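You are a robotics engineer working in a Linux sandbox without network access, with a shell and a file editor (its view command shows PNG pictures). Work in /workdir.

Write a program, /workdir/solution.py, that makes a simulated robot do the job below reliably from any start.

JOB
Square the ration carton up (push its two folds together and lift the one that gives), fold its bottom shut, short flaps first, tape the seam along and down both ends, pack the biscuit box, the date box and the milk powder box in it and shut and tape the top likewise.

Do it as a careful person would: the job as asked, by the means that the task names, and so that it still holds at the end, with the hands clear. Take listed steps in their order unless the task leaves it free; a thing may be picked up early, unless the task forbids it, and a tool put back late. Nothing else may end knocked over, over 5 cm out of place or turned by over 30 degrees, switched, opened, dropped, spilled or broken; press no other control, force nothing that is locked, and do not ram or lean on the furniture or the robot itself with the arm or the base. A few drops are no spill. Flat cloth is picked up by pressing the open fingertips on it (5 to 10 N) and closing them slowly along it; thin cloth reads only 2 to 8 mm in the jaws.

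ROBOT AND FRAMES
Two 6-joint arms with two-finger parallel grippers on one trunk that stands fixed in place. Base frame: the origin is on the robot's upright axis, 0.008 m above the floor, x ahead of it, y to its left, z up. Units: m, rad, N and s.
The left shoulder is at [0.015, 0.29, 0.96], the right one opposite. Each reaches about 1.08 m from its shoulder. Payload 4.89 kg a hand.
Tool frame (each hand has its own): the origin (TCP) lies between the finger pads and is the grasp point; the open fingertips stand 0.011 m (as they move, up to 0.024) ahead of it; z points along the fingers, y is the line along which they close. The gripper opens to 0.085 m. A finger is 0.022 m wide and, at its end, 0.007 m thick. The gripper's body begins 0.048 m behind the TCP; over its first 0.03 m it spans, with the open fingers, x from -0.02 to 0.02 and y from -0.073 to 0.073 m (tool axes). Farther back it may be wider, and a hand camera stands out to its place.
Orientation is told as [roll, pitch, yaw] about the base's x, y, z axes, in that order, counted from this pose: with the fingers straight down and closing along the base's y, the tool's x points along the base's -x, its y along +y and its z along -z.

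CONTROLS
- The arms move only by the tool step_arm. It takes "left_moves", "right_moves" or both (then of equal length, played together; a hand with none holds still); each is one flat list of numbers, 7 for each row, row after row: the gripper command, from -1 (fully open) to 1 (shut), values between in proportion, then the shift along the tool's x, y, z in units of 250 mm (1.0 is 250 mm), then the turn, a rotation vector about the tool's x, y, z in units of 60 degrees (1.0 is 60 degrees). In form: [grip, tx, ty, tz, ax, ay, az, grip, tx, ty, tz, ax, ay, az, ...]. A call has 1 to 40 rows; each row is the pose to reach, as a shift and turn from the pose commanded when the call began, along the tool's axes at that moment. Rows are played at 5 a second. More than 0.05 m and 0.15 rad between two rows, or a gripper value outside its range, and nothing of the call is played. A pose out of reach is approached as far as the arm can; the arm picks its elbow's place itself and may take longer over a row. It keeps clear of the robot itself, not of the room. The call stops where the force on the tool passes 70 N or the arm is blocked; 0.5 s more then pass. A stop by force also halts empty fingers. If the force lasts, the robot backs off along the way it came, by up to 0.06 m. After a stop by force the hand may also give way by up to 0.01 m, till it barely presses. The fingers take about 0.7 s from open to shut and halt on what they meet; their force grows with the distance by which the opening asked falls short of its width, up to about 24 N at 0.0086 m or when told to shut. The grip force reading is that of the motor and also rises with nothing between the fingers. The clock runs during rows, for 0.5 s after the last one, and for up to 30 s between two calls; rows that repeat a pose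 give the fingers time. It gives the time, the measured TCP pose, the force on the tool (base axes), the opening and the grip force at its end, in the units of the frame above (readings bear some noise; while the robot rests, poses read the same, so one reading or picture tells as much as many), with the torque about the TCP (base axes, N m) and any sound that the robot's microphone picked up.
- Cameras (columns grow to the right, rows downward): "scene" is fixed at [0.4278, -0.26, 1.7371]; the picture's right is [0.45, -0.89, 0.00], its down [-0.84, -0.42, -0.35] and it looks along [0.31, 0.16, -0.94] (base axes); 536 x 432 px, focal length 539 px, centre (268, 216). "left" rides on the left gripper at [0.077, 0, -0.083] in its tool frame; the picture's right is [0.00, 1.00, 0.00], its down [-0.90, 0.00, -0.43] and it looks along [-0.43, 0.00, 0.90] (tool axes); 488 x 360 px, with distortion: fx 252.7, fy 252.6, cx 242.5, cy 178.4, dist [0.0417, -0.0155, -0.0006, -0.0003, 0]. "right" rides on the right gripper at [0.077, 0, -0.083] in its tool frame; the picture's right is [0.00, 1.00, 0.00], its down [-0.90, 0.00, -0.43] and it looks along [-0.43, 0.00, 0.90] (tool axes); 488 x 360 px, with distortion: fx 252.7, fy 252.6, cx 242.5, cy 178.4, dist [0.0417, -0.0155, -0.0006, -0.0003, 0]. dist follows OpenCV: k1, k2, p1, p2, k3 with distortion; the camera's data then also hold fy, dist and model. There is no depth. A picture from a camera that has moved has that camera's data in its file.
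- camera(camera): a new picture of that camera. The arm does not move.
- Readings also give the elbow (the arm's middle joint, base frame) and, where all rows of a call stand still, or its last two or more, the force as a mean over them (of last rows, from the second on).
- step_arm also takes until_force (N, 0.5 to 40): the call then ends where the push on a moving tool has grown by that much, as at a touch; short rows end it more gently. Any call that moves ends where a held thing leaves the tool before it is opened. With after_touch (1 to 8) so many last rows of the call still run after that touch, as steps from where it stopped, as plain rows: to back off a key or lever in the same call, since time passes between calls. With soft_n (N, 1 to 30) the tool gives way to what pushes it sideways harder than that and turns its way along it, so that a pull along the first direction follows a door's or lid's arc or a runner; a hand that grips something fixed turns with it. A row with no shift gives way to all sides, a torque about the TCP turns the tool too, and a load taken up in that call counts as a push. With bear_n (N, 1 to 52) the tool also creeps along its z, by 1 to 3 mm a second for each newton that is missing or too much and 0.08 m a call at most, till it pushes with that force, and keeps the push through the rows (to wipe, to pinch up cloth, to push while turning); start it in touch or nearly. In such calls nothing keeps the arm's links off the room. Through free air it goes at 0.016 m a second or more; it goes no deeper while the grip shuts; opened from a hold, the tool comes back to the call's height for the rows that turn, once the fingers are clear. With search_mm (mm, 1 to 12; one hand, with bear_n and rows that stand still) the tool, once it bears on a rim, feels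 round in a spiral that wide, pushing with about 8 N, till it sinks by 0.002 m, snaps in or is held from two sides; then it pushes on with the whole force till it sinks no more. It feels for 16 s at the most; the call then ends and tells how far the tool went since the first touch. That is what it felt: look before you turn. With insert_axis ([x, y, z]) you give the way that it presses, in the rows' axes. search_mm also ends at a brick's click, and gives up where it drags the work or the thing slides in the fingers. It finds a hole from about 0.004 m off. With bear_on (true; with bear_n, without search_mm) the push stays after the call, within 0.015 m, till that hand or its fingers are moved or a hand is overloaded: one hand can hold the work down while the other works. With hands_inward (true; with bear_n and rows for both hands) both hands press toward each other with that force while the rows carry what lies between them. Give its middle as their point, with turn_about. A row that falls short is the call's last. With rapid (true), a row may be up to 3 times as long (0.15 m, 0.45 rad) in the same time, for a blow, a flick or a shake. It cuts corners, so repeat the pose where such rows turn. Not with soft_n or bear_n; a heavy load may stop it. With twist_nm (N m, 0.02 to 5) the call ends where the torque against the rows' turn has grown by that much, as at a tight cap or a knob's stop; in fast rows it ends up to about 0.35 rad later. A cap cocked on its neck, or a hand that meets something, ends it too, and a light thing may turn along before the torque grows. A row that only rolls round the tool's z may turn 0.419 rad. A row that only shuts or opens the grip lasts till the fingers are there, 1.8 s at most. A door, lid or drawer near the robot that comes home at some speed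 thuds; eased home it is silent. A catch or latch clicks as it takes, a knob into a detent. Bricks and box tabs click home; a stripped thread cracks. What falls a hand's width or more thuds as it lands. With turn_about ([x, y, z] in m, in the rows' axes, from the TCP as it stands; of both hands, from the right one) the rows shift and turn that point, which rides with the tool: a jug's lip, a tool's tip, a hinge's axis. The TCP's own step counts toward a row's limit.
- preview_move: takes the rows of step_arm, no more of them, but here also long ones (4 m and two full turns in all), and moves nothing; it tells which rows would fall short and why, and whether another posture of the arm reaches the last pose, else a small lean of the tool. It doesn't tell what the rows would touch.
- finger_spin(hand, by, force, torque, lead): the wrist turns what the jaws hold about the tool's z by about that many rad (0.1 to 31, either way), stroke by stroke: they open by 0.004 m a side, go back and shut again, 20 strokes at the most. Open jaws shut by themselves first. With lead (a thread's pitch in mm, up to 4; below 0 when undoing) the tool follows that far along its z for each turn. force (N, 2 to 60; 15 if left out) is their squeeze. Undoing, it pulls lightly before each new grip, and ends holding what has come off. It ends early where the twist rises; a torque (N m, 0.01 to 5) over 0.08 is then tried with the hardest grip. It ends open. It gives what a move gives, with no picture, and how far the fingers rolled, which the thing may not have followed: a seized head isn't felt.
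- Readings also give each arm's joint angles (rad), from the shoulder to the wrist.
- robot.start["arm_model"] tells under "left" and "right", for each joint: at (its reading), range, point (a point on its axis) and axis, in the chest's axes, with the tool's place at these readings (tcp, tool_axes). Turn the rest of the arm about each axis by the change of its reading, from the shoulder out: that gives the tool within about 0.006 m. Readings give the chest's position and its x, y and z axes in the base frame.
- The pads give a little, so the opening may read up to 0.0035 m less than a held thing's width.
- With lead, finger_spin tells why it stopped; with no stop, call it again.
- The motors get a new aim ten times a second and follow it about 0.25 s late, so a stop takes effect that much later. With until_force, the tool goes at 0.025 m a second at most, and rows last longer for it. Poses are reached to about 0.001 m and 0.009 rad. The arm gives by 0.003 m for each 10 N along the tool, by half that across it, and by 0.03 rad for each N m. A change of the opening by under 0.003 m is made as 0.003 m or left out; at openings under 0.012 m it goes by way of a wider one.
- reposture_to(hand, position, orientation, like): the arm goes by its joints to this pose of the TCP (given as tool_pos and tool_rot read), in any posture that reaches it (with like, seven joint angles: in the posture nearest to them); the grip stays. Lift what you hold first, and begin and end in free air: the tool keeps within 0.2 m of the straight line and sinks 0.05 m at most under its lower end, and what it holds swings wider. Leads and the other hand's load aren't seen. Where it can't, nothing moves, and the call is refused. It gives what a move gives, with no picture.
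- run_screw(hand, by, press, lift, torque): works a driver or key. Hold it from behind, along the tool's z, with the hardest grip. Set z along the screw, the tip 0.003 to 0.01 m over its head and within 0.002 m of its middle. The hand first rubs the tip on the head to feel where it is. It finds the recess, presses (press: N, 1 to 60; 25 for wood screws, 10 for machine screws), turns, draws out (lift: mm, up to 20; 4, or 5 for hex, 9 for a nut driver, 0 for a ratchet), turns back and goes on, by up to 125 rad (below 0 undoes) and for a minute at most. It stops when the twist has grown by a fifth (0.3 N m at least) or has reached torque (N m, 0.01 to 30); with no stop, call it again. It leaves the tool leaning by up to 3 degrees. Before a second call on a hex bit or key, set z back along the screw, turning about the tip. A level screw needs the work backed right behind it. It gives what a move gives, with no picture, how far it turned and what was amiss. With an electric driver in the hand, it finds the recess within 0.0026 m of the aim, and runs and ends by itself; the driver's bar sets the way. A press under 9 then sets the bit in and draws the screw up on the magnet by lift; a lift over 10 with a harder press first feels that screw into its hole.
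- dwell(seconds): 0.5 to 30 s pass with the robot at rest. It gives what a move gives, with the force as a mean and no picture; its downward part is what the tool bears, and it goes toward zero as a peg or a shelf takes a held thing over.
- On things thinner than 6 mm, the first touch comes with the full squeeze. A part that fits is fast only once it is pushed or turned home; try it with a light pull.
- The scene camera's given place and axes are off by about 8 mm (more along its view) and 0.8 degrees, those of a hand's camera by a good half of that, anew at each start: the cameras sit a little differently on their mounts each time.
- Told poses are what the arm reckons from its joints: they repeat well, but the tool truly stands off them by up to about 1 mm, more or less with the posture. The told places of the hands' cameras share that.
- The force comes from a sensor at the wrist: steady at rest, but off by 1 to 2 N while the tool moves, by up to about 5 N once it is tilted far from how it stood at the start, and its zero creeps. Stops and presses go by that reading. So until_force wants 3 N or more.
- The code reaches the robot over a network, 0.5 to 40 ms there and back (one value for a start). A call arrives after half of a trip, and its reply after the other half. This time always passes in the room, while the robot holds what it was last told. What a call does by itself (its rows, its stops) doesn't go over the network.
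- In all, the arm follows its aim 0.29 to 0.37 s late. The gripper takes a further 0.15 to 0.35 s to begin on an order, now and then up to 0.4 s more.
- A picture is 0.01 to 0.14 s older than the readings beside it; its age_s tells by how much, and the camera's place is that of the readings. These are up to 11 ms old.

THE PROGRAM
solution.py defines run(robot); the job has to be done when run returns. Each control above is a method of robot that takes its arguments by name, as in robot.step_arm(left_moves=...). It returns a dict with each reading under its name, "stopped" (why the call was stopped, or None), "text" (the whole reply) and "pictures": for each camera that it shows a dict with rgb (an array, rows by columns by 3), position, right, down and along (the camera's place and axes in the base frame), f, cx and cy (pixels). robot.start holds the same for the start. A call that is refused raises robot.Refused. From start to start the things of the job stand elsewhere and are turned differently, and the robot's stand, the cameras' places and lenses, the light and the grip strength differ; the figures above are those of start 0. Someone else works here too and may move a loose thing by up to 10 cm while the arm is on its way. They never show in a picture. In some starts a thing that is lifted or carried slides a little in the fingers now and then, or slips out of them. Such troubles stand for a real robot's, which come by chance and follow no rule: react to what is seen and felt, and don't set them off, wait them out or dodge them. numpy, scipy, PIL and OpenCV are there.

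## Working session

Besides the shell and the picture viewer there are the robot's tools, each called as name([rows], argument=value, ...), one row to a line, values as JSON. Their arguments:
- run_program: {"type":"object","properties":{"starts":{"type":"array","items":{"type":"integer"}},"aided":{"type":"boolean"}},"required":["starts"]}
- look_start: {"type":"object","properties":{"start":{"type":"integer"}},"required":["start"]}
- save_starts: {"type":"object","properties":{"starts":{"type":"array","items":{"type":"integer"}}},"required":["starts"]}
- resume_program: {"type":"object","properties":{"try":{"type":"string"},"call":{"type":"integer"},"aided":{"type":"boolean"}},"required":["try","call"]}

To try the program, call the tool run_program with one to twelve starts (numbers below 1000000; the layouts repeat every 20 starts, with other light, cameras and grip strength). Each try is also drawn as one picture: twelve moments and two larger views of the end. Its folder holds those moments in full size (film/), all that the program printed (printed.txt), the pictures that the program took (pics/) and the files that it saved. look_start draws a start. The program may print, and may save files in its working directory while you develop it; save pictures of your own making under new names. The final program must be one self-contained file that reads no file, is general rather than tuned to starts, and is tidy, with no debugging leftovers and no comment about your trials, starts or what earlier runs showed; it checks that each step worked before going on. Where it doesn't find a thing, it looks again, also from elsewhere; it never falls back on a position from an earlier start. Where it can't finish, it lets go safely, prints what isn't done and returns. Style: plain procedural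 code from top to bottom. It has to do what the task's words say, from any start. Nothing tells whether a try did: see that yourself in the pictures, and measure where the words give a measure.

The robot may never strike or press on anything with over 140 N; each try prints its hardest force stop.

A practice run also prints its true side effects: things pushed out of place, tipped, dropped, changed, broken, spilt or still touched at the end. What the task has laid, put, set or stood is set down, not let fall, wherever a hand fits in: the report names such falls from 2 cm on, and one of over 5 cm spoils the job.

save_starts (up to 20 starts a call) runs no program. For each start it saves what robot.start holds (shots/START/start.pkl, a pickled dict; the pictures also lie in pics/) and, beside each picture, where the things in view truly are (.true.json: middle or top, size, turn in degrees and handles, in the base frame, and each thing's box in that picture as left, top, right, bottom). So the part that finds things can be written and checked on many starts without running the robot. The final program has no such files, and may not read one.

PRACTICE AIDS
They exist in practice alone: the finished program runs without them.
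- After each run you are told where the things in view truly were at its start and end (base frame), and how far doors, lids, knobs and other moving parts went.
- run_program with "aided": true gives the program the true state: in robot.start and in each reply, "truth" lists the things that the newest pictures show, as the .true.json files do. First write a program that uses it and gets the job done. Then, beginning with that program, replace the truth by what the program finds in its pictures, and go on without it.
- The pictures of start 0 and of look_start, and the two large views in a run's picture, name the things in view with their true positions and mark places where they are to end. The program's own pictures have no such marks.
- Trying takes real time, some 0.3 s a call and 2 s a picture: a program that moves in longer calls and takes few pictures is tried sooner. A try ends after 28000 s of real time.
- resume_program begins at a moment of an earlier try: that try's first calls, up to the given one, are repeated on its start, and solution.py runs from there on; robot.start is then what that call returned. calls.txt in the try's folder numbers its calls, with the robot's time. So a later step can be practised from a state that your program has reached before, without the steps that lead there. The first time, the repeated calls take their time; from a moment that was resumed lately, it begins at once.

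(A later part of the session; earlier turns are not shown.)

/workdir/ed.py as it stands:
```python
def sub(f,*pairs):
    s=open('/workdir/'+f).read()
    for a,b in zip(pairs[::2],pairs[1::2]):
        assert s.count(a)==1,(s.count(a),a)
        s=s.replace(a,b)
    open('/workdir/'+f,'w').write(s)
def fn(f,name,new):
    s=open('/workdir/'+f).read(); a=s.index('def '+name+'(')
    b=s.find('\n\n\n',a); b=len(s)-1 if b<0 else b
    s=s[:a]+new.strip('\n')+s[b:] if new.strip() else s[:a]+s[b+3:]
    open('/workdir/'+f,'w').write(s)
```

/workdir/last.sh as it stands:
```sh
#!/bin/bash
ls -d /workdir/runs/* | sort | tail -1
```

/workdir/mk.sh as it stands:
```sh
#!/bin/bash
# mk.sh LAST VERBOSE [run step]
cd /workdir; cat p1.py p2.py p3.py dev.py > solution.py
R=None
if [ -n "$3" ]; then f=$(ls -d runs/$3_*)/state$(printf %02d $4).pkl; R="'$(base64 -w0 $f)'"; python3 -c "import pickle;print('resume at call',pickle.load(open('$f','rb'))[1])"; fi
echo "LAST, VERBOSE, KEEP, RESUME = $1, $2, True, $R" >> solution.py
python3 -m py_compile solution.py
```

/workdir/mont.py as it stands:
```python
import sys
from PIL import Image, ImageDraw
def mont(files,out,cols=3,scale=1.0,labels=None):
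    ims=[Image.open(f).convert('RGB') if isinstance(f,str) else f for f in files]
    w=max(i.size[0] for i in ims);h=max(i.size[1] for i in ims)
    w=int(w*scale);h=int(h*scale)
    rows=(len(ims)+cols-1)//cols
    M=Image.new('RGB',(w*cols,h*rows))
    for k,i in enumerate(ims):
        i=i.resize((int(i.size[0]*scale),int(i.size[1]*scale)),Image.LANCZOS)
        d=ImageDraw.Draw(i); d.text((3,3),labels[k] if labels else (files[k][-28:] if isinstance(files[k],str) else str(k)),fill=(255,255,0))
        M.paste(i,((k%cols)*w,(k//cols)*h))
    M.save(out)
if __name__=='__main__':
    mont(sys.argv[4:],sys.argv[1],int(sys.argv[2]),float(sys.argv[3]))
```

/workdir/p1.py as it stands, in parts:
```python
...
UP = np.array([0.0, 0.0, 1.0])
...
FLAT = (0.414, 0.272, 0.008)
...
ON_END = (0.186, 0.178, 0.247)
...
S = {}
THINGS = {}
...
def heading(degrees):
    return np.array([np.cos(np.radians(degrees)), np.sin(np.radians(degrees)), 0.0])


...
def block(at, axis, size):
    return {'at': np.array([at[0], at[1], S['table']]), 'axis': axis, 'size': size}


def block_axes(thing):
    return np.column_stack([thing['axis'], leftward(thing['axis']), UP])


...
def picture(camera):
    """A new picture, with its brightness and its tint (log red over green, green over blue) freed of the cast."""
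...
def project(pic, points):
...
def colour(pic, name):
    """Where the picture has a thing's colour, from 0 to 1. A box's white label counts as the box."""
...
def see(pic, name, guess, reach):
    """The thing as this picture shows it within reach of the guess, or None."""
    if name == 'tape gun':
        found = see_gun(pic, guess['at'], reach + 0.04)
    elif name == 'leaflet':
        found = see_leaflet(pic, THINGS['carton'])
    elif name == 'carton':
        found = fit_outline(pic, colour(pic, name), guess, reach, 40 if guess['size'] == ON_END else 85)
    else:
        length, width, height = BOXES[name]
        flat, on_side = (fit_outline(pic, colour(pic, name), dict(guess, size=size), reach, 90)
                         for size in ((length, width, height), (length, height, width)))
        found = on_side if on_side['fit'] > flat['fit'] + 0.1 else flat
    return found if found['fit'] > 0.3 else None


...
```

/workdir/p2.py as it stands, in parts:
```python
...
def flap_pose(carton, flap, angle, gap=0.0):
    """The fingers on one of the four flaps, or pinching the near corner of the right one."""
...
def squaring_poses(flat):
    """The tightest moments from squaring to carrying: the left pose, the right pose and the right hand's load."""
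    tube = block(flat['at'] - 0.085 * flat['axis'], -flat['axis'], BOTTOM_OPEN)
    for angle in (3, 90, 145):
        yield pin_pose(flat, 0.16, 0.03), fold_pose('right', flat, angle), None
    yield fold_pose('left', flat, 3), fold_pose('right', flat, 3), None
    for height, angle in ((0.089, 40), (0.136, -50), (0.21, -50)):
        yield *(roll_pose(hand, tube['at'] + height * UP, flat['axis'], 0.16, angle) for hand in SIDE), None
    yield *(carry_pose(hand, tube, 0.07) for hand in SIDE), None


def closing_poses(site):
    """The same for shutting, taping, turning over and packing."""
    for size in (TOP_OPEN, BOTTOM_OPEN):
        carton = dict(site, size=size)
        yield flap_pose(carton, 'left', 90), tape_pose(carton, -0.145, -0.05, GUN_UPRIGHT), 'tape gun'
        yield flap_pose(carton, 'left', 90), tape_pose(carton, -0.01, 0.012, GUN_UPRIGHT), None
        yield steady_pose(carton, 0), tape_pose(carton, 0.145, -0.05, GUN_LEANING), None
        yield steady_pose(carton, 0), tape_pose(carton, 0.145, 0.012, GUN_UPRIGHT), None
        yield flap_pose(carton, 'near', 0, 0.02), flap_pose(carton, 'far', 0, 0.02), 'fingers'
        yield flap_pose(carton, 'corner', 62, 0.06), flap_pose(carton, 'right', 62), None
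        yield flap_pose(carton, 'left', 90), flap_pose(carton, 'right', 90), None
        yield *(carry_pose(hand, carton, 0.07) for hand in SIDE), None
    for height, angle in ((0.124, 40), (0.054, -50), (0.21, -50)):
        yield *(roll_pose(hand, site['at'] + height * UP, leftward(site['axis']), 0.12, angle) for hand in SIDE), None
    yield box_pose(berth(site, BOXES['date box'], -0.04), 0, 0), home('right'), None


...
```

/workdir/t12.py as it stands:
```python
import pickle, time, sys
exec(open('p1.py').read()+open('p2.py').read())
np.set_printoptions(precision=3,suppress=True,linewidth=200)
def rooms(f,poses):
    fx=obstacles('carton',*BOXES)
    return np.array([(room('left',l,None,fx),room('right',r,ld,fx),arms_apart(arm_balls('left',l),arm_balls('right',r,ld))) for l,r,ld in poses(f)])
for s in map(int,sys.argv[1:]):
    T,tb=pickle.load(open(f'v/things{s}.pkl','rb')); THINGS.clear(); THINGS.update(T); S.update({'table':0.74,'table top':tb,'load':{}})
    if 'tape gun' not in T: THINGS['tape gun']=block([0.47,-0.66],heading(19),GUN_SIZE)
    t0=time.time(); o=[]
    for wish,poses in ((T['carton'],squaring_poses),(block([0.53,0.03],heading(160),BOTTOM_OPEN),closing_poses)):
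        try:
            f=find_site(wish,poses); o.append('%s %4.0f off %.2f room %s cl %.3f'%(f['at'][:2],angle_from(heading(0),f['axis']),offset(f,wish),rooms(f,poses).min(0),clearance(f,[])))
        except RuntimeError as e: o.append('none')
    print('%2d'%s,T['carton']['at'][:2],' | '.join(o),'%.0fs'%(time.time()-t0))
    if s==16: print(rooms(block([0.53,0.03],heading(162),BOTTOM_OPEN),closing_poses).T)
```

```bash
cd /workdir && python3 - <<'E'
from ed import *
sub('p2.py',"yield flap_pose(carton, 'left', 90), flap_pose(carton, 'right', 90), None","yield flap_pose(carton, 'left', 30), flap_pose(carton, 'right', 90), None")
E
seq 0 18 | grep -v 13 | OMP_NUM_THREADS=1 xargs -P 2 -n 9 python3 t12.py | grep -v '^ *\[' | sort -n; ./mk.sh 99 1
```

```text
 0 [ 0.752 -0.252] [0.672 0.008]  -78 off 0.38 room [0.038 0.029 0.11 ] cl 0.034 | [0.53 0.03]  160 off 0.00 room [0.026 0.026 0.057] cl 0.031 2s
 1 [ 0.401 -0.373] [ 0.521 -0.253] -100 off 0.17 room [0.038 0.058 0.026] cl 0.078 | [0.53 0.03]  160 off 0.00 room [0.026 0.026 0.057] cl 0.105 0s
 2 [ 0.662 -0.226] [ 0.642 -0.066]  -69 off 0.16 room [0.038 0.028 0.082] cl 0.036 | [0.53 0.03]  160 off 0.00 room [0.026 0.026 0.057] cl 0.029 0s
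 3 [ 0.563 -0.255] [ 0.583 -0.175]  -82 off 0.08 room [0.038 0.03  0.027] cl 0.027 | [0.53 0.03]  160 off 0.00 room [0.026 0.026 0.057] cl 0.072 0s
 4 [ 0.365 -0.125] [ 0.525 -0.145]  -84 off 0.16 room [0.038 0.034 0.03 ] cl 0.026 | [0.49 0.03]  150 off 0.07 room [0.026 0.026 0.031] cl 0.069 0s
 5 [ 0.474 -0.208] [ 0.514 -0.128]  -88 off 0.09 room [0.032 0.03  0.065] cl 0.036 | [0.47 0.01]  170 off 0.10 room [0.026 0.026 0.057] cl 0.086 0s
 6 [ 0.707 -0.219] [ 0.707 -0.159]  -84 off 0.06 room [0.038 0.03  0.11 ] cl 0.031 | [ 0.67 -0.03]  170 off 0.19 room [0.026 0.026 0.057] cl 0.031 0s
 7 [ 0.471 -0.159] [ 0.491 -0.119] -103 off 0.11 room [0.025 0.03  0.11 ] cl 0.046 | [0.53 0.03]  160 off 0.00 room [0.026 0.026 0.057] cl 0.054 0s
 8 [ 0.613 -0.27 ] [ 0.593 -0.21 ]  -87 off 0.10 room [0.038 0.039 0.03 ] cl 0.043 | [0.55 0.05]  160 off 0.03 room [0.026 0.026 0.057] cl 0.037 0s
 9 [ 0.599 -0.211] [ 0.639 -0.171]  -92 off 0.09 room [0.038 0.028 0.109] cl 0.028 | [0.57 0.07]  160 off 0.06 room [0.026 0.026 0.057] cl 0.026 0s
10 [ 0.557 -0.304] [ 0.637 -0.204]  -78 off 0.13 room [0.038 0.034 0.032] cl 0.033 | [0.55 0.03]  160 off 0.02 room [0.026 0.026 0.057] cl 0.029 0s
11 [ 0.707 -0.27 ] [ 0.707 -0.23 ]  -88 off 0.14 room [0.038 0.05  0.096] cl 0.006 | [ 0.67 -0.13]  170 off 0.25 room [0.014 0.026 0.051] cl 0.009 15s
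12 [ 0.554 -0.195] [ 0.574 -0.135]  -76 off 0.06 room [0.038 0.058 0.029] cl 0.031 | [0.51 0.03]  160 off 0.02 room [0.026 0.026 0.057] cl 0.058 0s
14 [ 0.519 -0.283] [ 0.559 -0.243]  -96 off 0.06 room [0.038 0.03  0.03 ] cl 0.058 | [0.53 0.03]  160 off 0.00 room [0.026 0.026 0.057] cl 0.088 0s
15 [ 0.503 -0.264] [ 0.523 -0.144]  -88 off 0.12 room [0.038 0.038 0.059] cl 0.026 | [0.49 0.03]  150 off 0.07 room [0.026 0.026 0.031] cl 0.047 0s
16 [ 0.425 -0.253] [ 0.505 -0.193]  -94 off 0.13 room [0.027 0.052 0.042] cl 0.061 | [0.51 0.03]  150 off 0.05 room [0.026 0.026 0.034] cl 0.089 0s
17 [ 0.449 -0.256] [ 0.509 -0.156]  -99 off 0.12 room [0.037 0.058 0.107] cl 0.030 | [0.53 0.03]  160 off 0.00 room [0.026 0.026 0.057] cl 0.099 0s
18 [ 0.468 -0.137] [ 0.508 -0.077]  -90 off 0.07 room [0.026 0.034 0.11 ] cl 0.030 | [0.53 0.03]  160 off 0.00 room [0.026 0.026 0.057] cl 0.096 0s
```

run_program(starts=[16], aided=true)

```text
start 16: the program ran to its end; ended at 425 s after 176 calls; force stops 0; side effects: none; picture: runs/039_start16/film.png
truly, at the start (base frame, m): ration carton middle [0.419, -0.167, 0.742], turned -85.0 degrees; biscuit box middle [0.298, 0.154, 0.758], turned -78.0 degrees; ration carton inside top [0.375, -0.171, 0.829], turned -85.0 degrees; date box middle [0.413, 0.021, 0.756], turned 152.0 degrees; milk powder box middle [0.532, 0.141, 0.76], turned -12.0 degrees; ration carton back top flap middle [0.529, -0.327, 0.752], turned to 0.0 degrees (shut 90.0, open 0.0); ration carton back wall middle [0.435, -0.336, 0.752], turned to 178.0 degrees (shut 90.0, open 0.0); red tape gun middle [0.49, -0.603, 0.769], turned 15.0 degrees; ration carton back bottom flap middle [0.342, -0.345, 0.752], turned to 0.0 degrees (shut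 90.0, open 0.0); ration carton front top flap middle [0.512, -0.158, 0.742], turned to 0.0 degrees (shut 90.0, open 0.0); leaflet middle [0.819, -0.214, 0.873], turned -85.0 degrees; ration carton left top flap middle [0.505, -0.124, 0.749], turned to 0.0 degrees (shut 90.0, open 0.0); ration carton left wall middle [0.416, -0.132, 0.749], turned to 2.0 degrees (shut 90.0, open 0.0); ration carton front bottom flap middle [0.326, -0.176, 0.742], turned to 0.0 degrees (shut 90.0, open 0.0); ration carton left bottom flap middle [0.326, -0.141, 0.749], turned to 0.0 degrees (shut 90.0, open 0.0)
truly, at the end (base frame, m): ration carton middle [0.436, -0.122, 0.877], turned -96.0 degrees; biscuit box middle [0.277, 0.233, 0.758], turned -79.0 degrees; ration carton inside top [0.522, -0.131, 0.922], turned -96.0 degrees; date box middle [0.713, 0.162, 0.756], turned 152.0 degrees; milk powder box middle [0.572, 0.261, 0.76], turned -12.0 degrees; ration carton back bottom flap middle [0.609, -0.14, 0.971], turned to 0.0 degrees (shut 90.0, open 0.0); ration carton right bottom flap middle [0.51, -0.253, 0.967], turned to -1.3 degrees (shut 90.0, open 0.0); ration carton front bottom flap middle [0.436, -0.122, 0.971], turned to -0.0 degrees (shut 90.0, open 0.0); ration carton left bottom flap middle [0.534, -0.01, 0.967], turned to 0.0 degrees (shut 90.0, open 0.0); ration carton back wall middle [0.609, -0.14, 0.877], turned to 90.3 degrees (shut 90.0, open 0.0); ration carton right wall middle [0.51, -0.252, 0.877], turned to 89.7 degrees (shut 90.0, open 0.0); ration carton left wall middle [0.534, -0.01, 0.877], turned to 89.7 degrees (shut 90.0, open 0.0); ration carton back top flap middle [0.608, -0.14, 0.783], turned to 0.3 degrees (shut 90.0, open 0.0); ration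 carton right top flap middle [0.51, -0.252, 0.787], turned to -0.0 degrees (shut 90.0, open 0.0); leaflet middle [0.819, -0.214, 0.873], turned -85.0 degrees; ration carton front top flap middle [0.436, -0.122, 0.783], turned to 0.0 degrees (shut 90.0, open 0.0)
truly, parts that move: ration carton back top flap turns from 90 (shut) to 0 (open) degrees: 0 at the start, 0 to 0.3 on the way, 0.3 at the end; ration carton back wall turns from 90 (shut) to 0 (open) degrees: 178 at the start, 45 to 178 on the way, 90.3 at the end; ration carton back bottom flap turns from 90 (shut) to 0 (open) degrees: 0 at the start, 0 to 0 on the way, 0 at the end; ration carton front top flap turns from 90 (shut) to 0 (open) degrees: 0 at the start, 0 to 0 on the way, 0 at the end; ration carton left top flap turns from 90 (shut) to 0 (open) degrees: 0 at the start, 0 to 0 on the way, 0 at the end; ration carton left wall turns from 90 (shut) to 0 (open) degrees: 2 at the start, 2 to 135 on the way, 89.7 at the end; ration carton front bottom flap turns from 90 (shut) to 0 (open) degrees: 0 at the start, 0 to 0.3 on the way, -0 at the end; ration carton left bottom flap turns from 90 (shut) to 0 (open) degrees: 0 at the start, 0 to 0 on the way, 0 at the end
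FAILED 5 the carton does not stand on its flaps
```

```bash
cd /workdir && cat $(./last.sh)/log.txt | cut -c1-220 | grep -v grip
```

```text
   0 === step 0 survey t=0
   4 see carton [ 0.426 -0.254] -84 h0.008 fit 0.63 ERR [ 2. -1.] mm 0.5 deg 
   4 see leaflet [ 0.829 -0.239] -84 h0.265 fit 0.75  
   4 see tape gun [ 0.49  -0.605] 13 h0.058 fit 0.72 ERR [ 0. -2.] mm -1.9 deg 
   4 see biscuit box [0.299 0.158] -78 h0.036 fit 0.76 ERR [-3.  2.] mm -0.5 deg 
   4 see date box [0.414 0.024] -29 h0.032 fit 0.77 ERR [-1.  3.] mm -0.5 deg 
   4 see milk powder box [0.529 0.146] -12 h0.052 fit 0.59 ERR [-4.  4.] mm -0.5 deg 
   7 table 0.7394 [0.74] {}
   8 after bw=178 lw=2
   8 === step 1 calibrate left t=19
  10 see milk powder box [0.534 0.133] -11 h0.040 fit 0.72 ERR [ 4. -8.] mm 1.0 deg 
  12 see milk powder box [0.532 0.132] -11 h0.040 fit 0.72 ERR [ 1. -9.] mm 1.0 deg 
  14 see milk powder box [0.532 0.15 ] -11 h0.040 fit 0.71 ERR [-2.  9.] mm 0.5 deg 
  16 see milk powder box [0.532 0.132] -11 h0.040 fit 0.71 ERR [ 1. -9.] mm 1.0 deg 
  17 after lw=2
  17 === step 2 calibrate right t=39
  20 see date box [0.413 0.022] -28 h0.032 fit 0.77 ERR [-1.  1.] mm 0.5 deg 
  22 see date box [0.413 0.022] -28 h0.032 fit 0.78 ERR [-1.  1.] mm 0.5 deg 
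  24 see date box [0.413 0.022] -28 h0.032 fit 0.78 ERR [-1.  1.] mm 0.5 deg 
  26 see date box [0.413 0.022] -28 h0.032 fit 0.78 ERR [-1.  1.] mm 0.5 deg 
  27 after bw=178 lw=2
  27 === step 3 make_room t=70
  29 see carton [ 0.426 -0.255] -86 h0.008 fit 0.57 ERR [ 3. -1.] mm -0.5 deg bw=178 lw=2
  29 site [ 0.506 -0.215] -96 off 0.124
  29 site [0.51 0.03] 150 off 0.055
  32 see biscuit box [0.297 0.153] -79 h0.036 fit 0.76 ERR [ 1. -1.] mm -1.0 deg 
  34 see biscuit box [0.298 0.151] -78 h0.036 fit 0.77 ERR [ 3. -0.] mm 0.0 deg 
  46 see milk powder box [0.531 0.142] -11 h0.040 fit 0.72 ERR [-1.  1.] mm 0.5 deg 
  48 see milk powder box [0.533 0.14 ] -12 h0.040 fit 0.71 ERR [ 1. -0.] mm 0.0 deg 
  59 see date box [0.413 0.022] -28 h0.032 fit 0.78 ERR [-1.  1.] mm 0.5 deg 
  61 see date box [0.413 0.022] -28 h0.032 fit 0.68 ERR [-1.  1.] mm 0.0 deg 
  74 see carton [ 0.427 -0.247] -84 h0.008 fit 0.43 ERR [-5.  1.] mm 0.5 deg bw=178 lw=2 rw=2
  79 press left 9.2/10 went 12.1 calls 4 [ 0.416 -0.115  0.771]
  82 press right 11.1/10 went 8.6 calls 3 [ 0.438 -0.396  0.775]
  84 STOP stopped in row 3 (right hand): the held thing left the tool; the commanded pose is now the measured one
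  88 see carton [ 0.495 -0.216] -96 h0.008 fit 0.59 ERR [ 3. -3.] mm -0.5 deg bw=178 lw=2
  88 site [ 0.515 -0.216] -96 off 0.020
  88 site [0.51 0.03] 150 off 0.055
  91 see carton [ 0.499 -0.208] -95 h0.008 fit 0.43 ERR [-5.  1.] mm 0.0 deg bw=178 lw=2 rw=2
  97 press left 9.0/10 went 12.8 calls 5 [ 0.509 -0.076  0.771]
 102 press right 9.3/10 went 8.5 calls 5 [ 0.481 -0.356  0.774]
 104 STOP stopped in row 3 (left hand): the held thing left the tool; the commanded pose is now the measured one
 108 see carton [ 0.513 -0.216] -96 h0.008 fit 0.56 ERR [ 3. -2.] mm -0.5 deg bw=178 lw=2
 108 site [ 0.513 -0.216] -96 off 0.000
 108 site [0.51 0.03] 150 off 0.055
 109 after bw=178 lw=2
 109 === step 4 square_up t=223
 112 see carton [ 0.516 -0.208] -95 h0.008 fit 0.43 ERR [-5. -0.] mm 0.0 deg bw=178 lw=2 rw=2
 118 press left+right 32.7/32 went 14.9 calls 3 [ 0.535 -0.001  0.763] [ 0.493 -0.43   0.764]
 121 STOP stopped in row 4 (left hand): the held thing left the tool; the commanded pose is now the measured one
 130 press left 11.4/12 went 13.2 calls 4 [ 0.388 -0.17   0.766]
 136 see carton [ 0.516 -0.172] -96 h0.177 fit 0.62 ERR [42. -3.] mm 0.5 deg bw=107 lw=73 rw=73
 139 see carton [ 0.516 -0.171] -96 h0.177 fit 0.51 ERR [40. -3.] mm 0.5 deg bw=107 lw=73 rw=73
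 144 STOP stopped in row 4 (right hand): the held thing left the tool; the commanded pose is now the measured one
 148 see carton [ 0.523 -0.117] -96 h0.177 fit 0.59 ERR [-10.  -1.] mm -0.5 deg bw=86 lw=94 rw=94
 152 after bw=86 lw=94 rw=94
 152 === step 5 stand_bottom_up t=363
 160 press left+right 9.7/10 went 9.7 calls 3 [0.531 0.013 0.834] [ 0.503 -0.274  0.834]
 171 see carton [ 0.52  -0.131] 86 h0.271 fit 0.31 ERR [0. 2.] mm 1.2 deg bw=90 lw=90 rw=90
 171 see carton [ 0.537 -0.169] 84 h0.177 fit 0.32 ERR [ -37. -105.] mm 0.0 deg bw=90 lw=90 rw=90
 173 see carton [ 0.523 -0.134] 85 h0.271 fit 0.40 ERR [-3. -1.] mm 0.2 deg bw=90 lw=90 rw=90
 173 see carton [ 0.516 -0.148] -5 h0.177 fit 0.40 ERR [ 82. -20.] mm -88.5 deg bw=90 lw=90 rw=90
 173 FAILED RuntimeError('the carton does not stand on its flaps') [('stand_bottom_up', 1038), ('require', 210)]
 176 bw=90 lw=90 rw=90 [[-0.2, 0.7, 0.4], [0.2, 0.8, 0.8]]
```

```bash
cd /workdir && cat > vc.py <<'E'
# vc.py run name call...  : picture, mask and fitted outline
import pickle, sys, glob
exec(open('p1.py').read()+open('p2.py').read())
from ortho import mont, Image
ims=[];labels=[]
for c in sys.argv[3:]:
    pic,cam,T,s,r,th=pickle.load(open(glob.glob('runs/%s_*'%sys.argv[1])[0]+'/cam%04d.pkl'%int(c),'rb')); S.update(s,reply=r); THINGS.update(th)
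    n=sys.argv[2]; im=(255*(pic['rgb']/255.)**0.7).astype(np.uint8)
    f=see(pic,n,THINGS.get(n,block([0.6,-0.15],heading(-90),FLAT)),0.15 if n in THINGS else 0.7); print(c,f)
    if f:
        for z in (0,f['size'][2]):
            P=f['at']+(np.array([[-.5,-.5,0],[.5,-.5,0],[.5,.5,0],[-.5,.5,0]])*f['size'])@block_axes(f).T+z*UP
            cv2.polylines(im,[np.stack(project(pic,P),-1).round().astype(np.int32)],True,(255,0,0),1)
    ims+=[Image.fromarray(im),Image.fromarray((colour(pic,n if n!='leaflet' else 'carton')*255.).astype(np.uint8))]; labels+=[c,c]
mont(ims,'v/a.png',4,0.8,labels)
E
python3 vc.py 039 carton 136 148 171 173
```

```text
Traceback (most recent call last):
  File "/workdir/vc.py", line 9, in <module>
    f=see(pic,n,THINGS.get(n,block([0.6,-0.15],heading(-90),FLAT)),0.15 if n in THINGS else 0.7); print(c,f)
  File "<string>", line 502, in see
  File "<string>", line 417, in colour
KeyError: 'tint'
```

View /workdir/v/a.png

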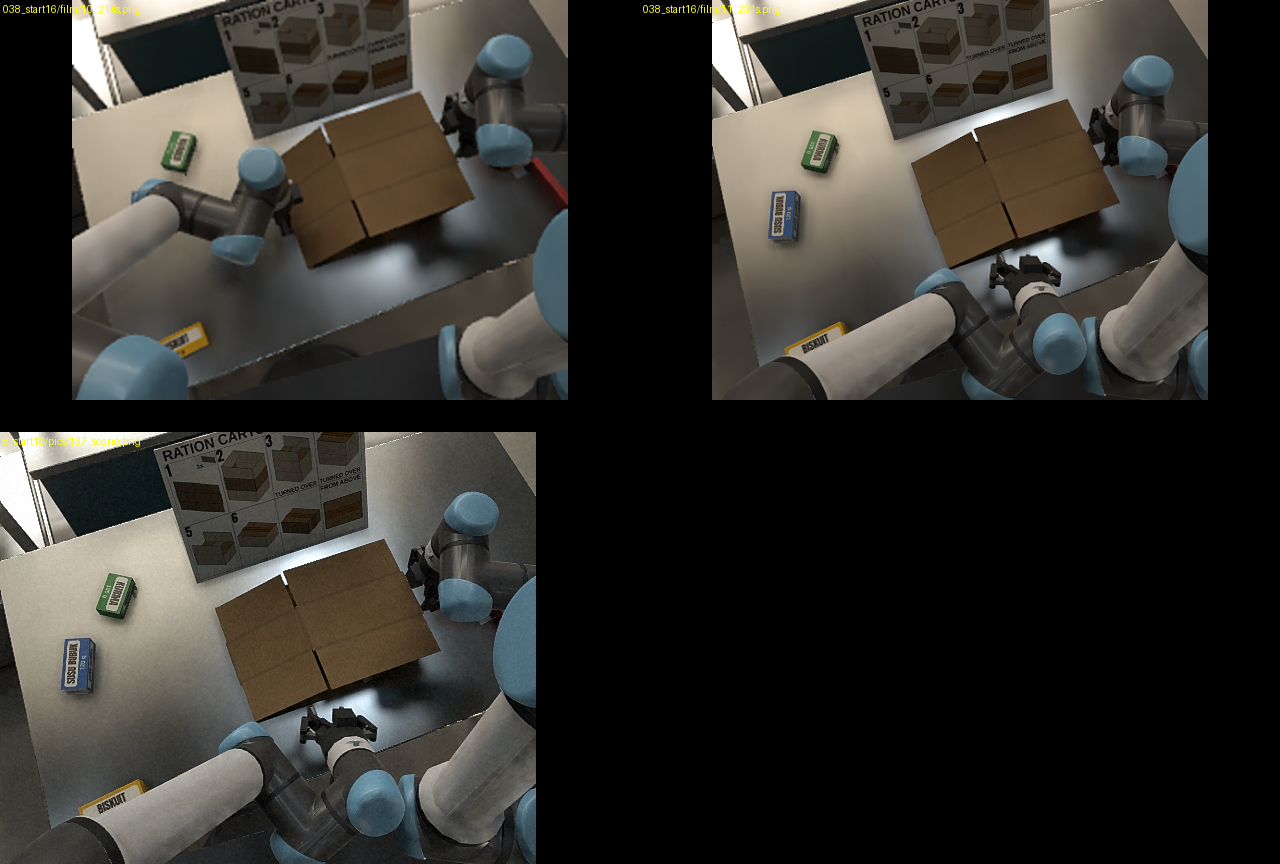

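```bash
cd /workdir && cat > off.py <<'E'
import pickle, sys, glob, time
exec(open('/workdir/p1.py').read()+open('/workdir/p2.py').read()+open('/workdir/p3.py').read())
from ortho import mont, Image
np.set_printoptions(precision=3,suppress=True,linewidth=200)
class Fake:
    def __init__(s,p,c): s.r={'pictures':{c:p}}
    def camera(s,camera): return s.r
def rundir(r): return glob.glob('/workdir/runs/%03d_*'%int(r))[0]
def load(run,c):
    raw,cam,T,s,r,th=pickle.load(open(rundir(run)+'/cam%04d.pkl'%int(c),'rb')); S.clear(); S.update(s,reply=r,robot=Fake(raw,cam)); THINGS.clear(); THINGS.update(th)
    return picture(cam),T
def show(pic): return (255*(pic['rgb']/255.)**0.7).astype(np.uint8)
def draw(im,pic,f,col=(255,0,0),top=True):
    for z in (0,f['size'][2]) if top else (0,):
        P=f['at']+(np.array([[-.5,-.5,0],[.5,-.5,0],[.5,.5,0],[-.5,.5,0]])*f['size'])@block_axes(f).T+z*UP
        cv2.polylines(im,[np.stack(project(pic,P),-1).round().astype(np.int32)],True,col,1)
E
cat > vc.py <<'E'
# vc.py name run:call...  : picture, mask and fitted outline
from off import *
ims=[];labels=[];n=sys.argv[1]
for c in sys.argv[2:]:
    pic,T=load(*c.split(':')); im=show(pic)
    f=see(pic,n,THINGS.get(n,block([0.6,-0.15],heading(-90),FLAT)),0.15 if n in THINGS else 0.7); print(c,f and (f['at'],round(float(f['fit']),2)))
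    if f: draw(im,pic,f)
    ims+=[Image.fromarray(im),Image.fromarray((colour(pic,n if n!='leaflet' else 'carton')*255.).astype(np.uint8))]; labels+=[c,c]
mont(ims,'v/a.png',4,0.8,labels)
E
python3 vc.py carton 39:136 39:148 39:171 39:173
```

```text
39:136 (array([ 0.516, -0.172,  0.739]), 0.62)
39:148 (array([ 0.523, -0.117,  0.739]), 0.59)
39:171 (array([ 0.52 , -0.131,  0.739]), 0.31)
39:173 (array([ 0.516, -0.148,  0.739]), 0.4)Traceback (most recent call last):
  File "/workdir/vc.py", line 9, in <module>
    mont(ims,'v/a.png',4,0.8,labels)
    ~~~~^^^^^^^^^^^^^^^^^^^^^^^^^^^^
  File "/workdir/mont.py", line 11, in mont
    d=ImageDraw.Draw(i); d.text((3,3),labels[k] if labels else (files[k][-28:] if isinstance(files[k],str) else str(k)),fill=(255,255,0))
                         ~~~~~~^^^^^^^^^^^^^^^^^^^^^^^^^^^^^^^^^^^^^^^^^^^^^^^^^^^^^^^^^^^^^^^^^^^^^^^^^^^^^^^^^^^^^^^^^^^^^^^^^^^^^^^^^^
    ink = getink(fill)
    ink, fill_ink = self._getink(fill)
                    ~~~~~~~~~~~~^^^^^^
    result_ink = self.draw.draw_ink(ink)
TypeError: color must be int or single-element tuple
```

View /workdir/v/a.png

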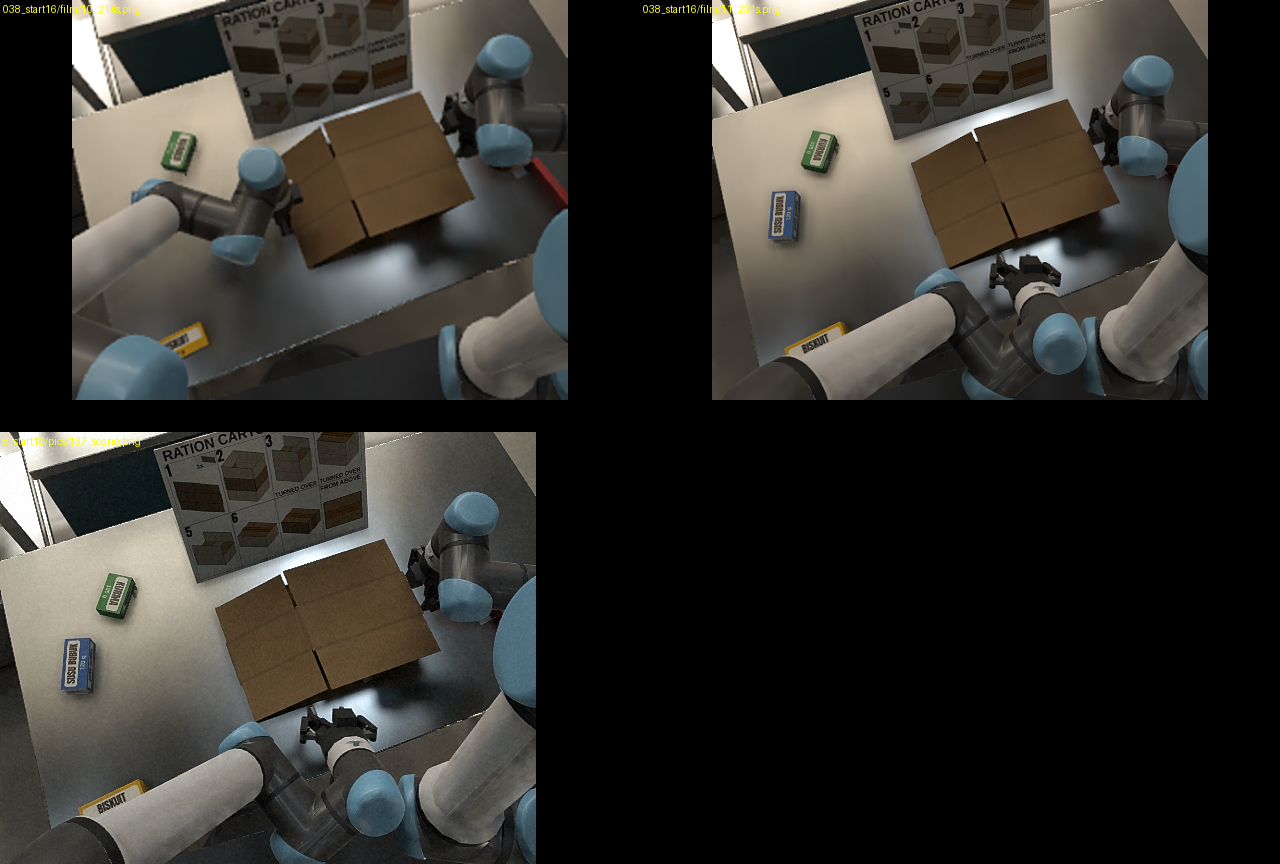

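```bash
cd /workdir && sed -i "s/if isinstance(f,str) else f for f in files/if isinstance(f,str) else f.convert('RGB') for f in files/" mont.py && sed -i '1i import os\nif os.path.exists("/workdir/v/a.png"): os.remove("/workdir/v/a.png")' off.py && python3 vc.py carton 39:136 39:148 39:171 39:173
```

```text
39:136 (array([ 0.516, -0.172,  0.739]), 0.62)
39:148 (array([ 0.523, -0.117,  0.739]), 0.59)
39:171 (array([ 0.52 , -0.131,  0.739]), 0.31)
39:173 (array([ 0.516, -0.148,  0.739]), 0.4)
```

View /workdir/v/a.png

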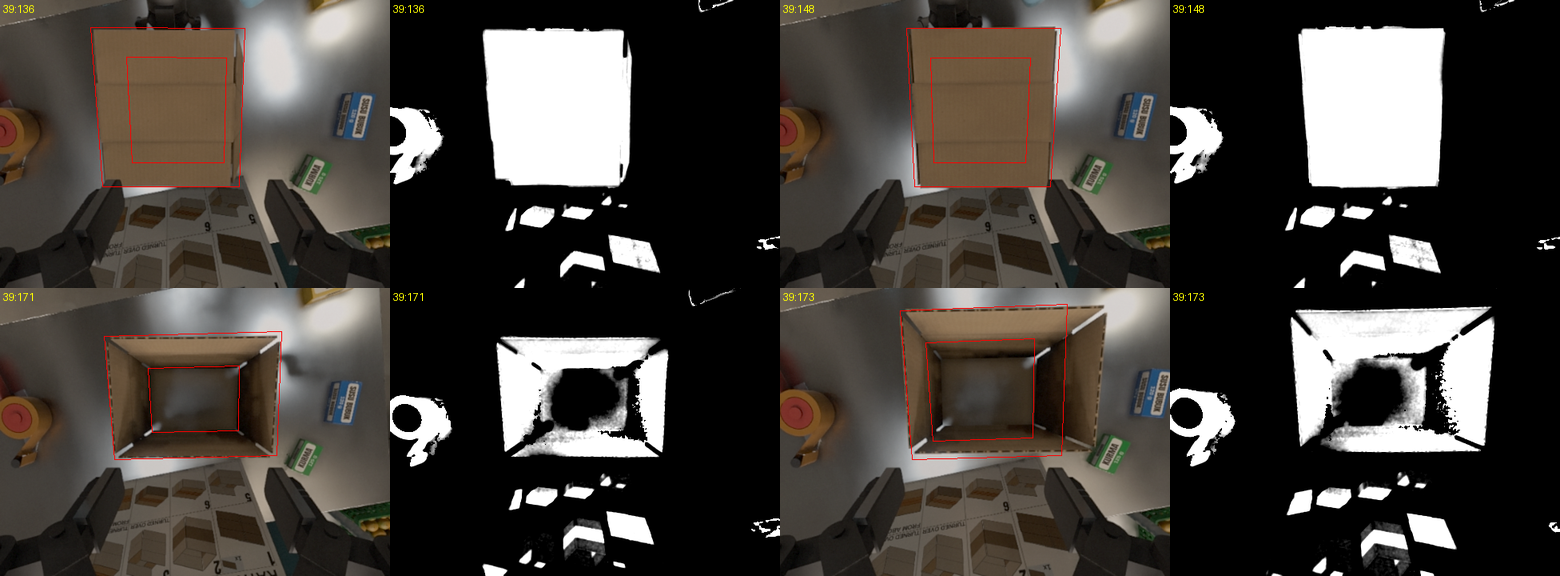

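```bash
cd /workdir && python3 - <<'E'
from ed import *
sub('p1.py',"guess, reach, 40 if guess['size'] == ON_END else 85)","guess, reach, 60 if guess['size'] == FLAT else 40, guess['size'][2])")
sub('p2.py',"0.085 * flat['axis']","HALF_WIDTH * flat['axis']")
sub('p3.py',"0.085 * flat['axis']","HALF_WIDTH * flat['axis']")
E
./mk.sh 99 1 039 5
```

```text
resume at call 152
```

resume_program(try="039_start16", call=152, aided=true)

```text
start 16: the program ran to its end; ended at 1265 s after 425 calls; force stops 0; side effects: none; picture: runs/040_start16/film.png
truly, at the start (base frame, m): ration carton middle [0.419, -0.167, 0.742], turned -85.0 degrees; biscuit box middle [0.298, 0.154, 0.758], turned -78.0 degrees; ration carton inside top [0.375, -0.171, 0.829], turned -85.0 degrees; date box middle [0.413, 0.021, 0.756], turned 152.0 degrees; milk powder box middle [0.532, 0.141, 0.76], turned -12.0 degrees; ration carton back top flap middle [0.529, -0.327, 0.752], turned to 0.0 degrees (shut 90.0, open 0.0); ration carton back wall middle [0.435, -0.336, 0.752], turned to 178.0 degrees (shut 90.0, open 0.0); red tape gun middle [0.49, -0.603, 0.769], turned 15.0 degrees; ration carton back bottom flap middle [0.342, -0.345, 0.752], turned to 0.0 degrees (shut 90.0, open 0.0); ration carton front top flap middle [0.512, -0.158, 0.742], turned to 0.0 degrees (shut 90.0, open 0.0); leaflet middle [0.819, -0.214, 0.873], turned -85.0 degrees; ration carton left top flap middle [0.505, -0.124, 0.749], turned to 0.0 degrees (shut 90.0, open 0.0); ration carton left wall middle [0.416, -0.132, 0.749], turned to 2.0 degrees (shut 90.0, open 0.0); ration carton front bottom flap middle [0.326, -0.176, 0.742], turned to 0.0 degrees (shut 90.0, open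 0.0); ration carton left bottom flap middle [0.326, -0.141, 0.749], turned to 0.0 degrees (shut 90.0, open 0.0)
truly, at the end (base frame, m): ration carton middle [0.471, -0.045, 0.793], turned 152.0 degrees; milk powder box middle [0.507, 0.024, 0.764], turned -118.0 degrees; red tape gun middle [0.493, -0.602, 0.769], turned 16.0 degrees
truly, parts that move: ration carton back top flap turns from 90 (shut) to 0 (open) degrees: 0 at the start, 0 to 90.3 on the way, 90.3 at the end; ration carton back wall turns from 90 (shut) to 0 (open) degrees: 178 at the start, 45 to 178 on the way, 90.9 at the end; ration carton back bottom flap turns from 90 (shut) to 0 (open) degrees: 0 at the start, 0 to 90.3 on the way, 90 at the end; ration carton front top flap turns from 90 (shut) to 0 (open) degrees: 0 at the start, -1.7 to 90.3 on the way, 90.2 at the end; ration carton left top flap turns from 90 (shut) to 0 (open) degrees: 0 at the start, 0 to 92.1 on the way, 90 at the end; ration carton left wall turns from 90 (shut) to 0 (open) degrees: 2 at the start, 2 to 135 on the way, 89.1 at the end; ration carton front bottom flap turns from 90 (shut) to 0 (open) degrees: 0 at the start, 0 to 90.3 on the way, 90 at the end; ration carton left bottom flap turns from 90 (shut) to 0 (open) degrees: 0 at the start, 0 to 92.5 on the way, 89.7 at the end
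```

```bash
cd /workdir && cat $(./last.sh)/log.txt | cut -c1-200
```

```text
 152 === step 5 stand_bottom_up t=363
 160 press left+right 9.4/10 went 9.6 calls 3 [0.531 0.013 0.834] [ 0.503 -0.274  0.834]
 171 see carton [ 0.521 -0.132] 86 h0.271 fit 0.55 ERR [-1.  1.] mm 1.1 deg bw=91 lw=89 rw=89
 171 see carton [ 0.537 -0.171] 84 h0.177 fit 0.35 ERR [ -38. -105.] mm -1.0 deg bw=91 lw=89 rw=89
 172 after bw=91 lw=89 rw=89
 172 === step 6 shut_flaps t=423
 174 see carton [ 0.521 -0.132] 85 h0.271 fit 0.52 ERR [-1.  1.] mm 0.1 deg bw=91 lw=89 rw=89
 178 grip {'left': 0.012, 'right': 0.012} [(0.012, 0.1), (0.0116, 0.2)]
 179 grip {'left': 0.0, 'right': 0.0} [(0.0036, 27.4), (0.0036, 27.1)]
 184 grip {'left': 0.04, 'right': 0.04} [(0.04, 0.0), (0.04, 0.0)]
 188 see carton [0.511 0.031] 151 h0.271 fit 0.55 ERR [ 0. -1.] mm 0.2 deg bw=91 lw=89 rw=89
 199 grip {'left': 0.012} [(0.0125, 0.0)]
 200 grip {'left': 0.0} [(0.0036, 27.6)]
 206 grip {'left': 0.015} [(0.0148, 0.1)]
 212 press right 9.4/10 went 4.6 calls 4 [ 0.518 -0.017  0.955]
 220 press left 22.4/24 went 5.8 calls 2 [0.465 0.055 0.951]
 221 after bbf=90 btf=3 bw=91 fbf=90 ftf=-2 lbf=90 lw=89 rbf=90 rw=89
 221 === step 7 tape_seam t=537
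 224 see tape gun [ 0.49  -0.602] 16 h0.058 fit 0.71 ERR [1. 0.] mm 0.7 deg 
 226 see tape gun [ 0.492 -0.603] 15 h0.058 fit 0.56 ERR [ 2. -0.] mm 0.5 deg 
 229 grip {'right': 0.0} [(0.0228, 31.4)]
 234 press left 23.8/24 went 1.3 calls 1 [0.466 0.055 0.95 ]
 248 press right 7.6/8 went 23.6 calls 13 [ 0.66  -0.055  1.066]
 249    ['heard: rip']
 251 press right 7.7/8 went 1.1 calls 2 [ 0.659 -0.054  1.087]
 252    ['heard: rip']
 253 press right 7.1/8 went 0.5 calls 1 [ 0.658 -0.054  1.11 ]
 255    ['heard: snap']
 261    ['heard: rip']
 270 press right 9.1/10 went 29.9 calls 15 [ 0.655 -0.052  1.067]
 271    ['heard: rip']
 273 press right 9.1/10 went 1.2 calls 2 [ 0.654 -0.052  1.089]
 274    ['heard: rip']
 274 press right 9.2/10 went 0.0 calls 0 [ 0.654 -0.052  1.11 ]
 275    ['heard: rip']
 283 press right 8.2/8 went 12.6 calls 7 [ 0.65  -0.051  1.129]
 286 press right 7.7/8 went -0.9 calls 2 [ 0.633 -0.041  1.129]
 287    ['heard: rip']
 287 press right 7.9/8 went 0.0 calls 0 [ 0.615 -0.031  1.129]
 288    ['heard: rip, rip']
 289 press right 7.3/8 went 0.4 calls 1 [ 0.597 -0.02   1.129]
 290    ['heard: rip']
 290 press right 9.1/8 went 0.0 calls 0 [ 0.579 -0.011  1.129]
 291    ['heard: rip']
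 291 press right 8.0/8 went 0.0 calls 0 [ 0.562 -0.001  1.129]
 293    ['heard: snap']
 297    ['heard: rip']
 298 press right 10.9/10 went 12.4 calls 5 [ 0.65  -0.05   1.129]
 299 press right 11.0/10 went 0.0 calls 0 [ 0.633 -0.04   1.129]
 300    ['heard: rip, rip']
 300 press right 11.1/10 went 0.0 calls 0 [ 0.615 -0.031  1.129]
 301    ['heard: rip']
 301 press right 10.6/10 went 0.0 calls 0 [ 0.597 -0.021  1.129]
 302    ['heard: rip']
 302 press right 9.8/10 went 0.0 calls 0 [ 0.579 -0.011  1.129]
 303    ['heard: rip']
 303 press right 10.7/10 went 0.0 calls 0 [ 0.562 -0.001  1.129]
 304 STOP stopped in row 5 (left hand): the held thing left the tool; the commanded pose is now the measured one
 312 press left 24.8/24 went 15.7 calls 4 [0.522 0.113 0.951]
 317 press right 6.9/8 went 11.0 calls 4 [ 0.56  -0.     1.129]
 318    ['heard: rip']
 318 press right 8.0/8 went 0.0 calls 0 [0.543 0.009 1.129]
 319    ['heard: rip']
 319 press right 7.3/8 went 0.0 calls 0 [0.524 0.019 1.129]
 320    ['heard: rip']
 320 press right 8.0/8 went 0.0 calls 0 [0.507 0.029 1.129]
 321    ['heard: rip']
 321 press right 7.3/8 went 0.0 calls 0 [0.489 0.039 1.129]
 322    ['heard: rip']
 322 press right 7.8/8 went 0.0 calls 0 [0.472 0.048 1.129]
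 323    ['heard: rip']
 323 press right 8.6/8 went 0.0 calls 0 [0.454 0.058 1.129]
 329    ['heard: rip']
 331 press right 7.9/8 went 10.1 calls 5 [0.268 0.162 1.058]
 332    ['heard: rip']
 333 press right 8.4/8 went 0.4 calls 1 [0.268 0.162 1.036]
 334    ['heard: rip']
 334 press right 7.5/8 went 0.0 calls 0 [0.268 0.162 1.014]
 335    ['heard: snap']
 336 STOP stopped in row 4 (left hand): the held thing left the tool; the commanded pose is now the measured one
 341 grip {'right': 0.055} [(0.0552, 0.1)]
 343 after bbf=90 btf=2 bw=91 fbf=90 lbf=90 lw=89 rbf=90 rw=89
 343 === step 8 turn_upright t=736
 348 see carton [0.51  0.034] 151 h0.189 fit 0.53 ERR [-3.  2.] mm 0.3 deg bbf=90 btf=2 bw=91 fbf=90 lbf=90 lw=89 rbf=90 rw=89
 348 see carton [0.517 0.052] 150 h0.247 fit 0.46  bbf=90 btf=2 bw=91 fbf=90 lbf=90 lw=89 rbf=90 rw=89
 354 press left+right 9.3/10 went 9.8 calls 3 [0.559 0.131 0.88 ] [ 0.454 -0.059  0.88 ]
 364 see carton [0.488 0.035] 151 h0.189 fit 0.38  bbf=90 bw=91 fbf=90 lbf=90 lw=89 rbf=90
 364 see carton [0.478 0.053] 151 h0.247 fit 0.53  bbf=90 bw=91 fbf=90 lbf=90 lw=89 rbf=90
 371 press left+right 10.4/10 went 10.1 calls 3 [0.561 0.13  0.87 ] [ 0.456 -0.06   0.87 ]
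 377 after bbf=90 bw=91 fbf=90 lbf=90 lw=89 rbf=90 rw=89
 377 === step 9 bring_to_site t=848
 382 see carton [0.516 0.03 ] 151 h0.187 fit 0.51 ERR [-3.  2.] mm 0.2 deg bbf=90 bw=91 fbf=90 lbf=90 lw=89 rbf=90 rw=89
 383 after bbf=90 bw=91 fbf=90 lbf=90 lw=89 rbf=90 rw=89
 383 === step 10 pack biscuit box -0.04 t=863
 387 see carton [0.512 0.033] 151 h0.187 fit 0.67 ERR [1. 2.] mm 0.2 deg bbf=90 bw=91 fbf=90 lbf=90 lw=89 rbf=90 rw=89
 389 see biscuit box [0.276 0.233] -80 h0.036 fit 0.77 ERR [-0. -1.] mm -0.5 deg 
 392 see biscuit box [0.276 0.231] -78 h0.036 fit 0.77 ERR [ 2. -1.] mm 0.5 deg 
 395 grip {'left': np.float64(0.047)} [(0.0491, 5.7)]
 401 grip {'left': np.float64(0.059)} [(0.0588, 0.1)]
 403 after bbf=90 bw=91 fbf=90 lbf=90 lw=89 rbf=90 rw=89
 403 === step 11 pack date box 0.04 t=911
 406 see carton [0.513 0.032] 151 h0.187 fit 0.68 ERR [-0.  2.] mm 0.2 deg bbf=90 bw=91 fbf=90 lbf=90 lw=89 rbf=90 rw=89
 409 see date box [0.722 0.172] -37 h0.032 fit 0.74 ERR [-1.  1.] mm -0.5 deg 
 411 see date box [0.725 0.17 ] -36 h0.032 fit 0.72 ERR [2. 1.] mm 0.5 deg 
 414 grip {'left': np.float64(0.051)} [(0.0536, 6.3)]
 421 grip {'left': np.float64(0.063)} [(0.0631, 0.0)]
 423 after bbf=90 bw=91 fbf=90 lbf=90 lw=89 rbf=90 rw=89
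 423 === step 12 <lambda> t=957
 426 grip {'left': 0.03} [(0.03, 0.0)]
 427 grip {'left': 0.06} [(0.0601, 0.0)]
 428 grip {'left': 0.08} [(0.0799, 0.2)]
 429 grip {'left': 0.06} [(0.0601, 0.1)]
 431 after bbf=90 bw=91 fbf=90 lbf=90 lw=89 rbf=90 rw=89
 431 === step 13 pack milk powder box 0.0 t=975
 433 see carton [0.513 0.032] 151 h0.187 fit 0.67 ERR [-0.  2.] mm 0.2 deg bbf=90 bw=91 fbf=90 lbf=90 lw=89 rbf=90 rw=89
 435 see milk powder box [0.571 0.261] -11 h0.040 fit 0.71 ERR [-1. -0.] mm 0.5 deg 
 437 see milk powder box [0.574 0.261] -11 h0.040 fit 0.75 ERR [1. 1.] mm 0.5 deg 
 440 grip {'left': np.float64(0.048999999999999995)} [(0.0512, 6.4)]
 446 grip {'left': np.float64(0.061)} [(0.0608, 0.2)]
 448 after bbf=90 bw=91 fbf=90 lbf=90 lw=89 rbf=90 rw=89
 448 === step 14 shut_flaps t=1019
 451 see carton [0.515 0.029] 152 h0.187 fit 0.51 ERR [-3.  3.] mm 1.2 deg bbf=90 bw=91 fbf=90 lbf=90 lw=89 rbf=90 rw=89
 462 grip {'left': 0.012} [(0.012, 0.1)]
 463 grip {'left': 0.0} [(0.0036, 27.1)]
 469 grip {'left': 0.015} [(0.0148, 0.0)]
 476 press right 9.4/10 went 5.9 calls 5 [ 0.523 -0.02   0.871]
 485 press left 22.8/24 went 8.3 calls 3 [0.469 0.052 0.867]
 486 after bbf=90 btf=90 bw=91 fbf=90 ftf=90 lbf=90 ltf=90 lw=89 rbf=90 rtf=90 rw=89
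 486 === step 15 tape_seam t=1095
 488 see tape gun [ 0.493 -0.601] 16 h0.058 fit 0.71 ERR [2. 1.] mm 0.7 deg 
 490 see tape gun [ 0.495 -0.602] 16 h0.058 fit 0.56 ERR [3. 0.] mm 0.6 deg 
 493 grip {'right': 0.0} [(0.0224, 31.7)]
 496 press left 23.0/24 went 0.0 calls 0 [0.469 0.051 0.866]
 505    ['heard: rip']
 513 press right 6.9/8 went 26.5 calls 16 [ 0.663 -0.053  0.984]
 514    ['heard: rip']
 515 press right 7.4/8 went 0.4 calls 1 [ 0.662 -0.053  1.006]
 516    ['heard: rip']
 517 press right 7.1/8 went 0.5 calls 1 [ 0.662 -0.053  1.028]
 524    ['heard: rip']
 524 press right 7.6/8 went 13.5 calls 5 [ 0.656 -0.05   1.044]
 525    ['heard: rip']
 525 press right 8.0/8 went 0.0 calls 0 [ 0.638 -0.04   1.044]
 526    ['heard: rip']
 526 press right 7.7/8 went 0.0 calls 0 [ 0.62  -0.03   1.044]
 527    ['heard: rip']
 527 press right 8.1/8 went 0.0 calls 0 [ 0.601 -0.021  1.044]
 528    ['heard: rip']
 528 press right 8.1/8 went 0.0 calls 0 [ 0.583 -0.012  1.044]
 529    ['heard: rip']
 529 press right 8.7/8 went 0.0 calls 0 [ 0.566 -0.002  1.044]
 530 STOP stopped in row 5 (left hand): the held thing left the tool; the commanded pose is now the measured one
 539 press left 24.1/24 went 16.5 calls 5 [0.524 0.11  0.867]
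 545 press right 6.9/8 went 13.4 calls 5 [ 0.566 -0.003  1.044]
 546    ['heard: rip']
 546 press right 7.2/8 went 0.0 calls 0 [0.548 0.008 1.044]
 547    ['heard: rip']
 547 press right 7.4/8 went 0.0 calls 0 [0.53  0.017 1.044]
 548    ['heard: rip']
 548 press right 7.8/8 went 0.0 calls 0 [0.512 0.026 1.044]
 549    ['heard: rip']
 549 press right 7.7/8 went 0.0 calls 0 [0.494 0.036 1.044]
 550    ['heard: rip']
 551 press right 8.9/8 went 0.5 calls 1 [0.476 0.046 1.044]
 552    ['heard: rip']
 553 press right 8.8/8 went -1.0 calls 1 [0.457 0.055 1.044]
 555    ['heard: rip']
 561 press right 7.7/8 went 9.1 calls 5 [0.269 0.156 0.976]
 562    ['heard: rip']
 563 press right 7.2/8 went 0.5 calls 1 [0.269 0.155 0.954]
 564    ['heard: rip, snap, rip']
 564 press right 9.1/8 went 0.0 calls 0 [0.269 0.156 0.932]
 565    ['heard: snap, rip, snap']
 566 STOP stopped in row 4 (left hand): the held thing left the tool; the commanded pose is now the measured one
 571 grip {'right': 0.055} [(0.0547, 0.2)]
 573 after bbf=90 btf=90 bw=91 ftf=90 ltf=90 rtf=90 rw=89
 573 === step 16 go_home left right t=1250
 577 after 
```

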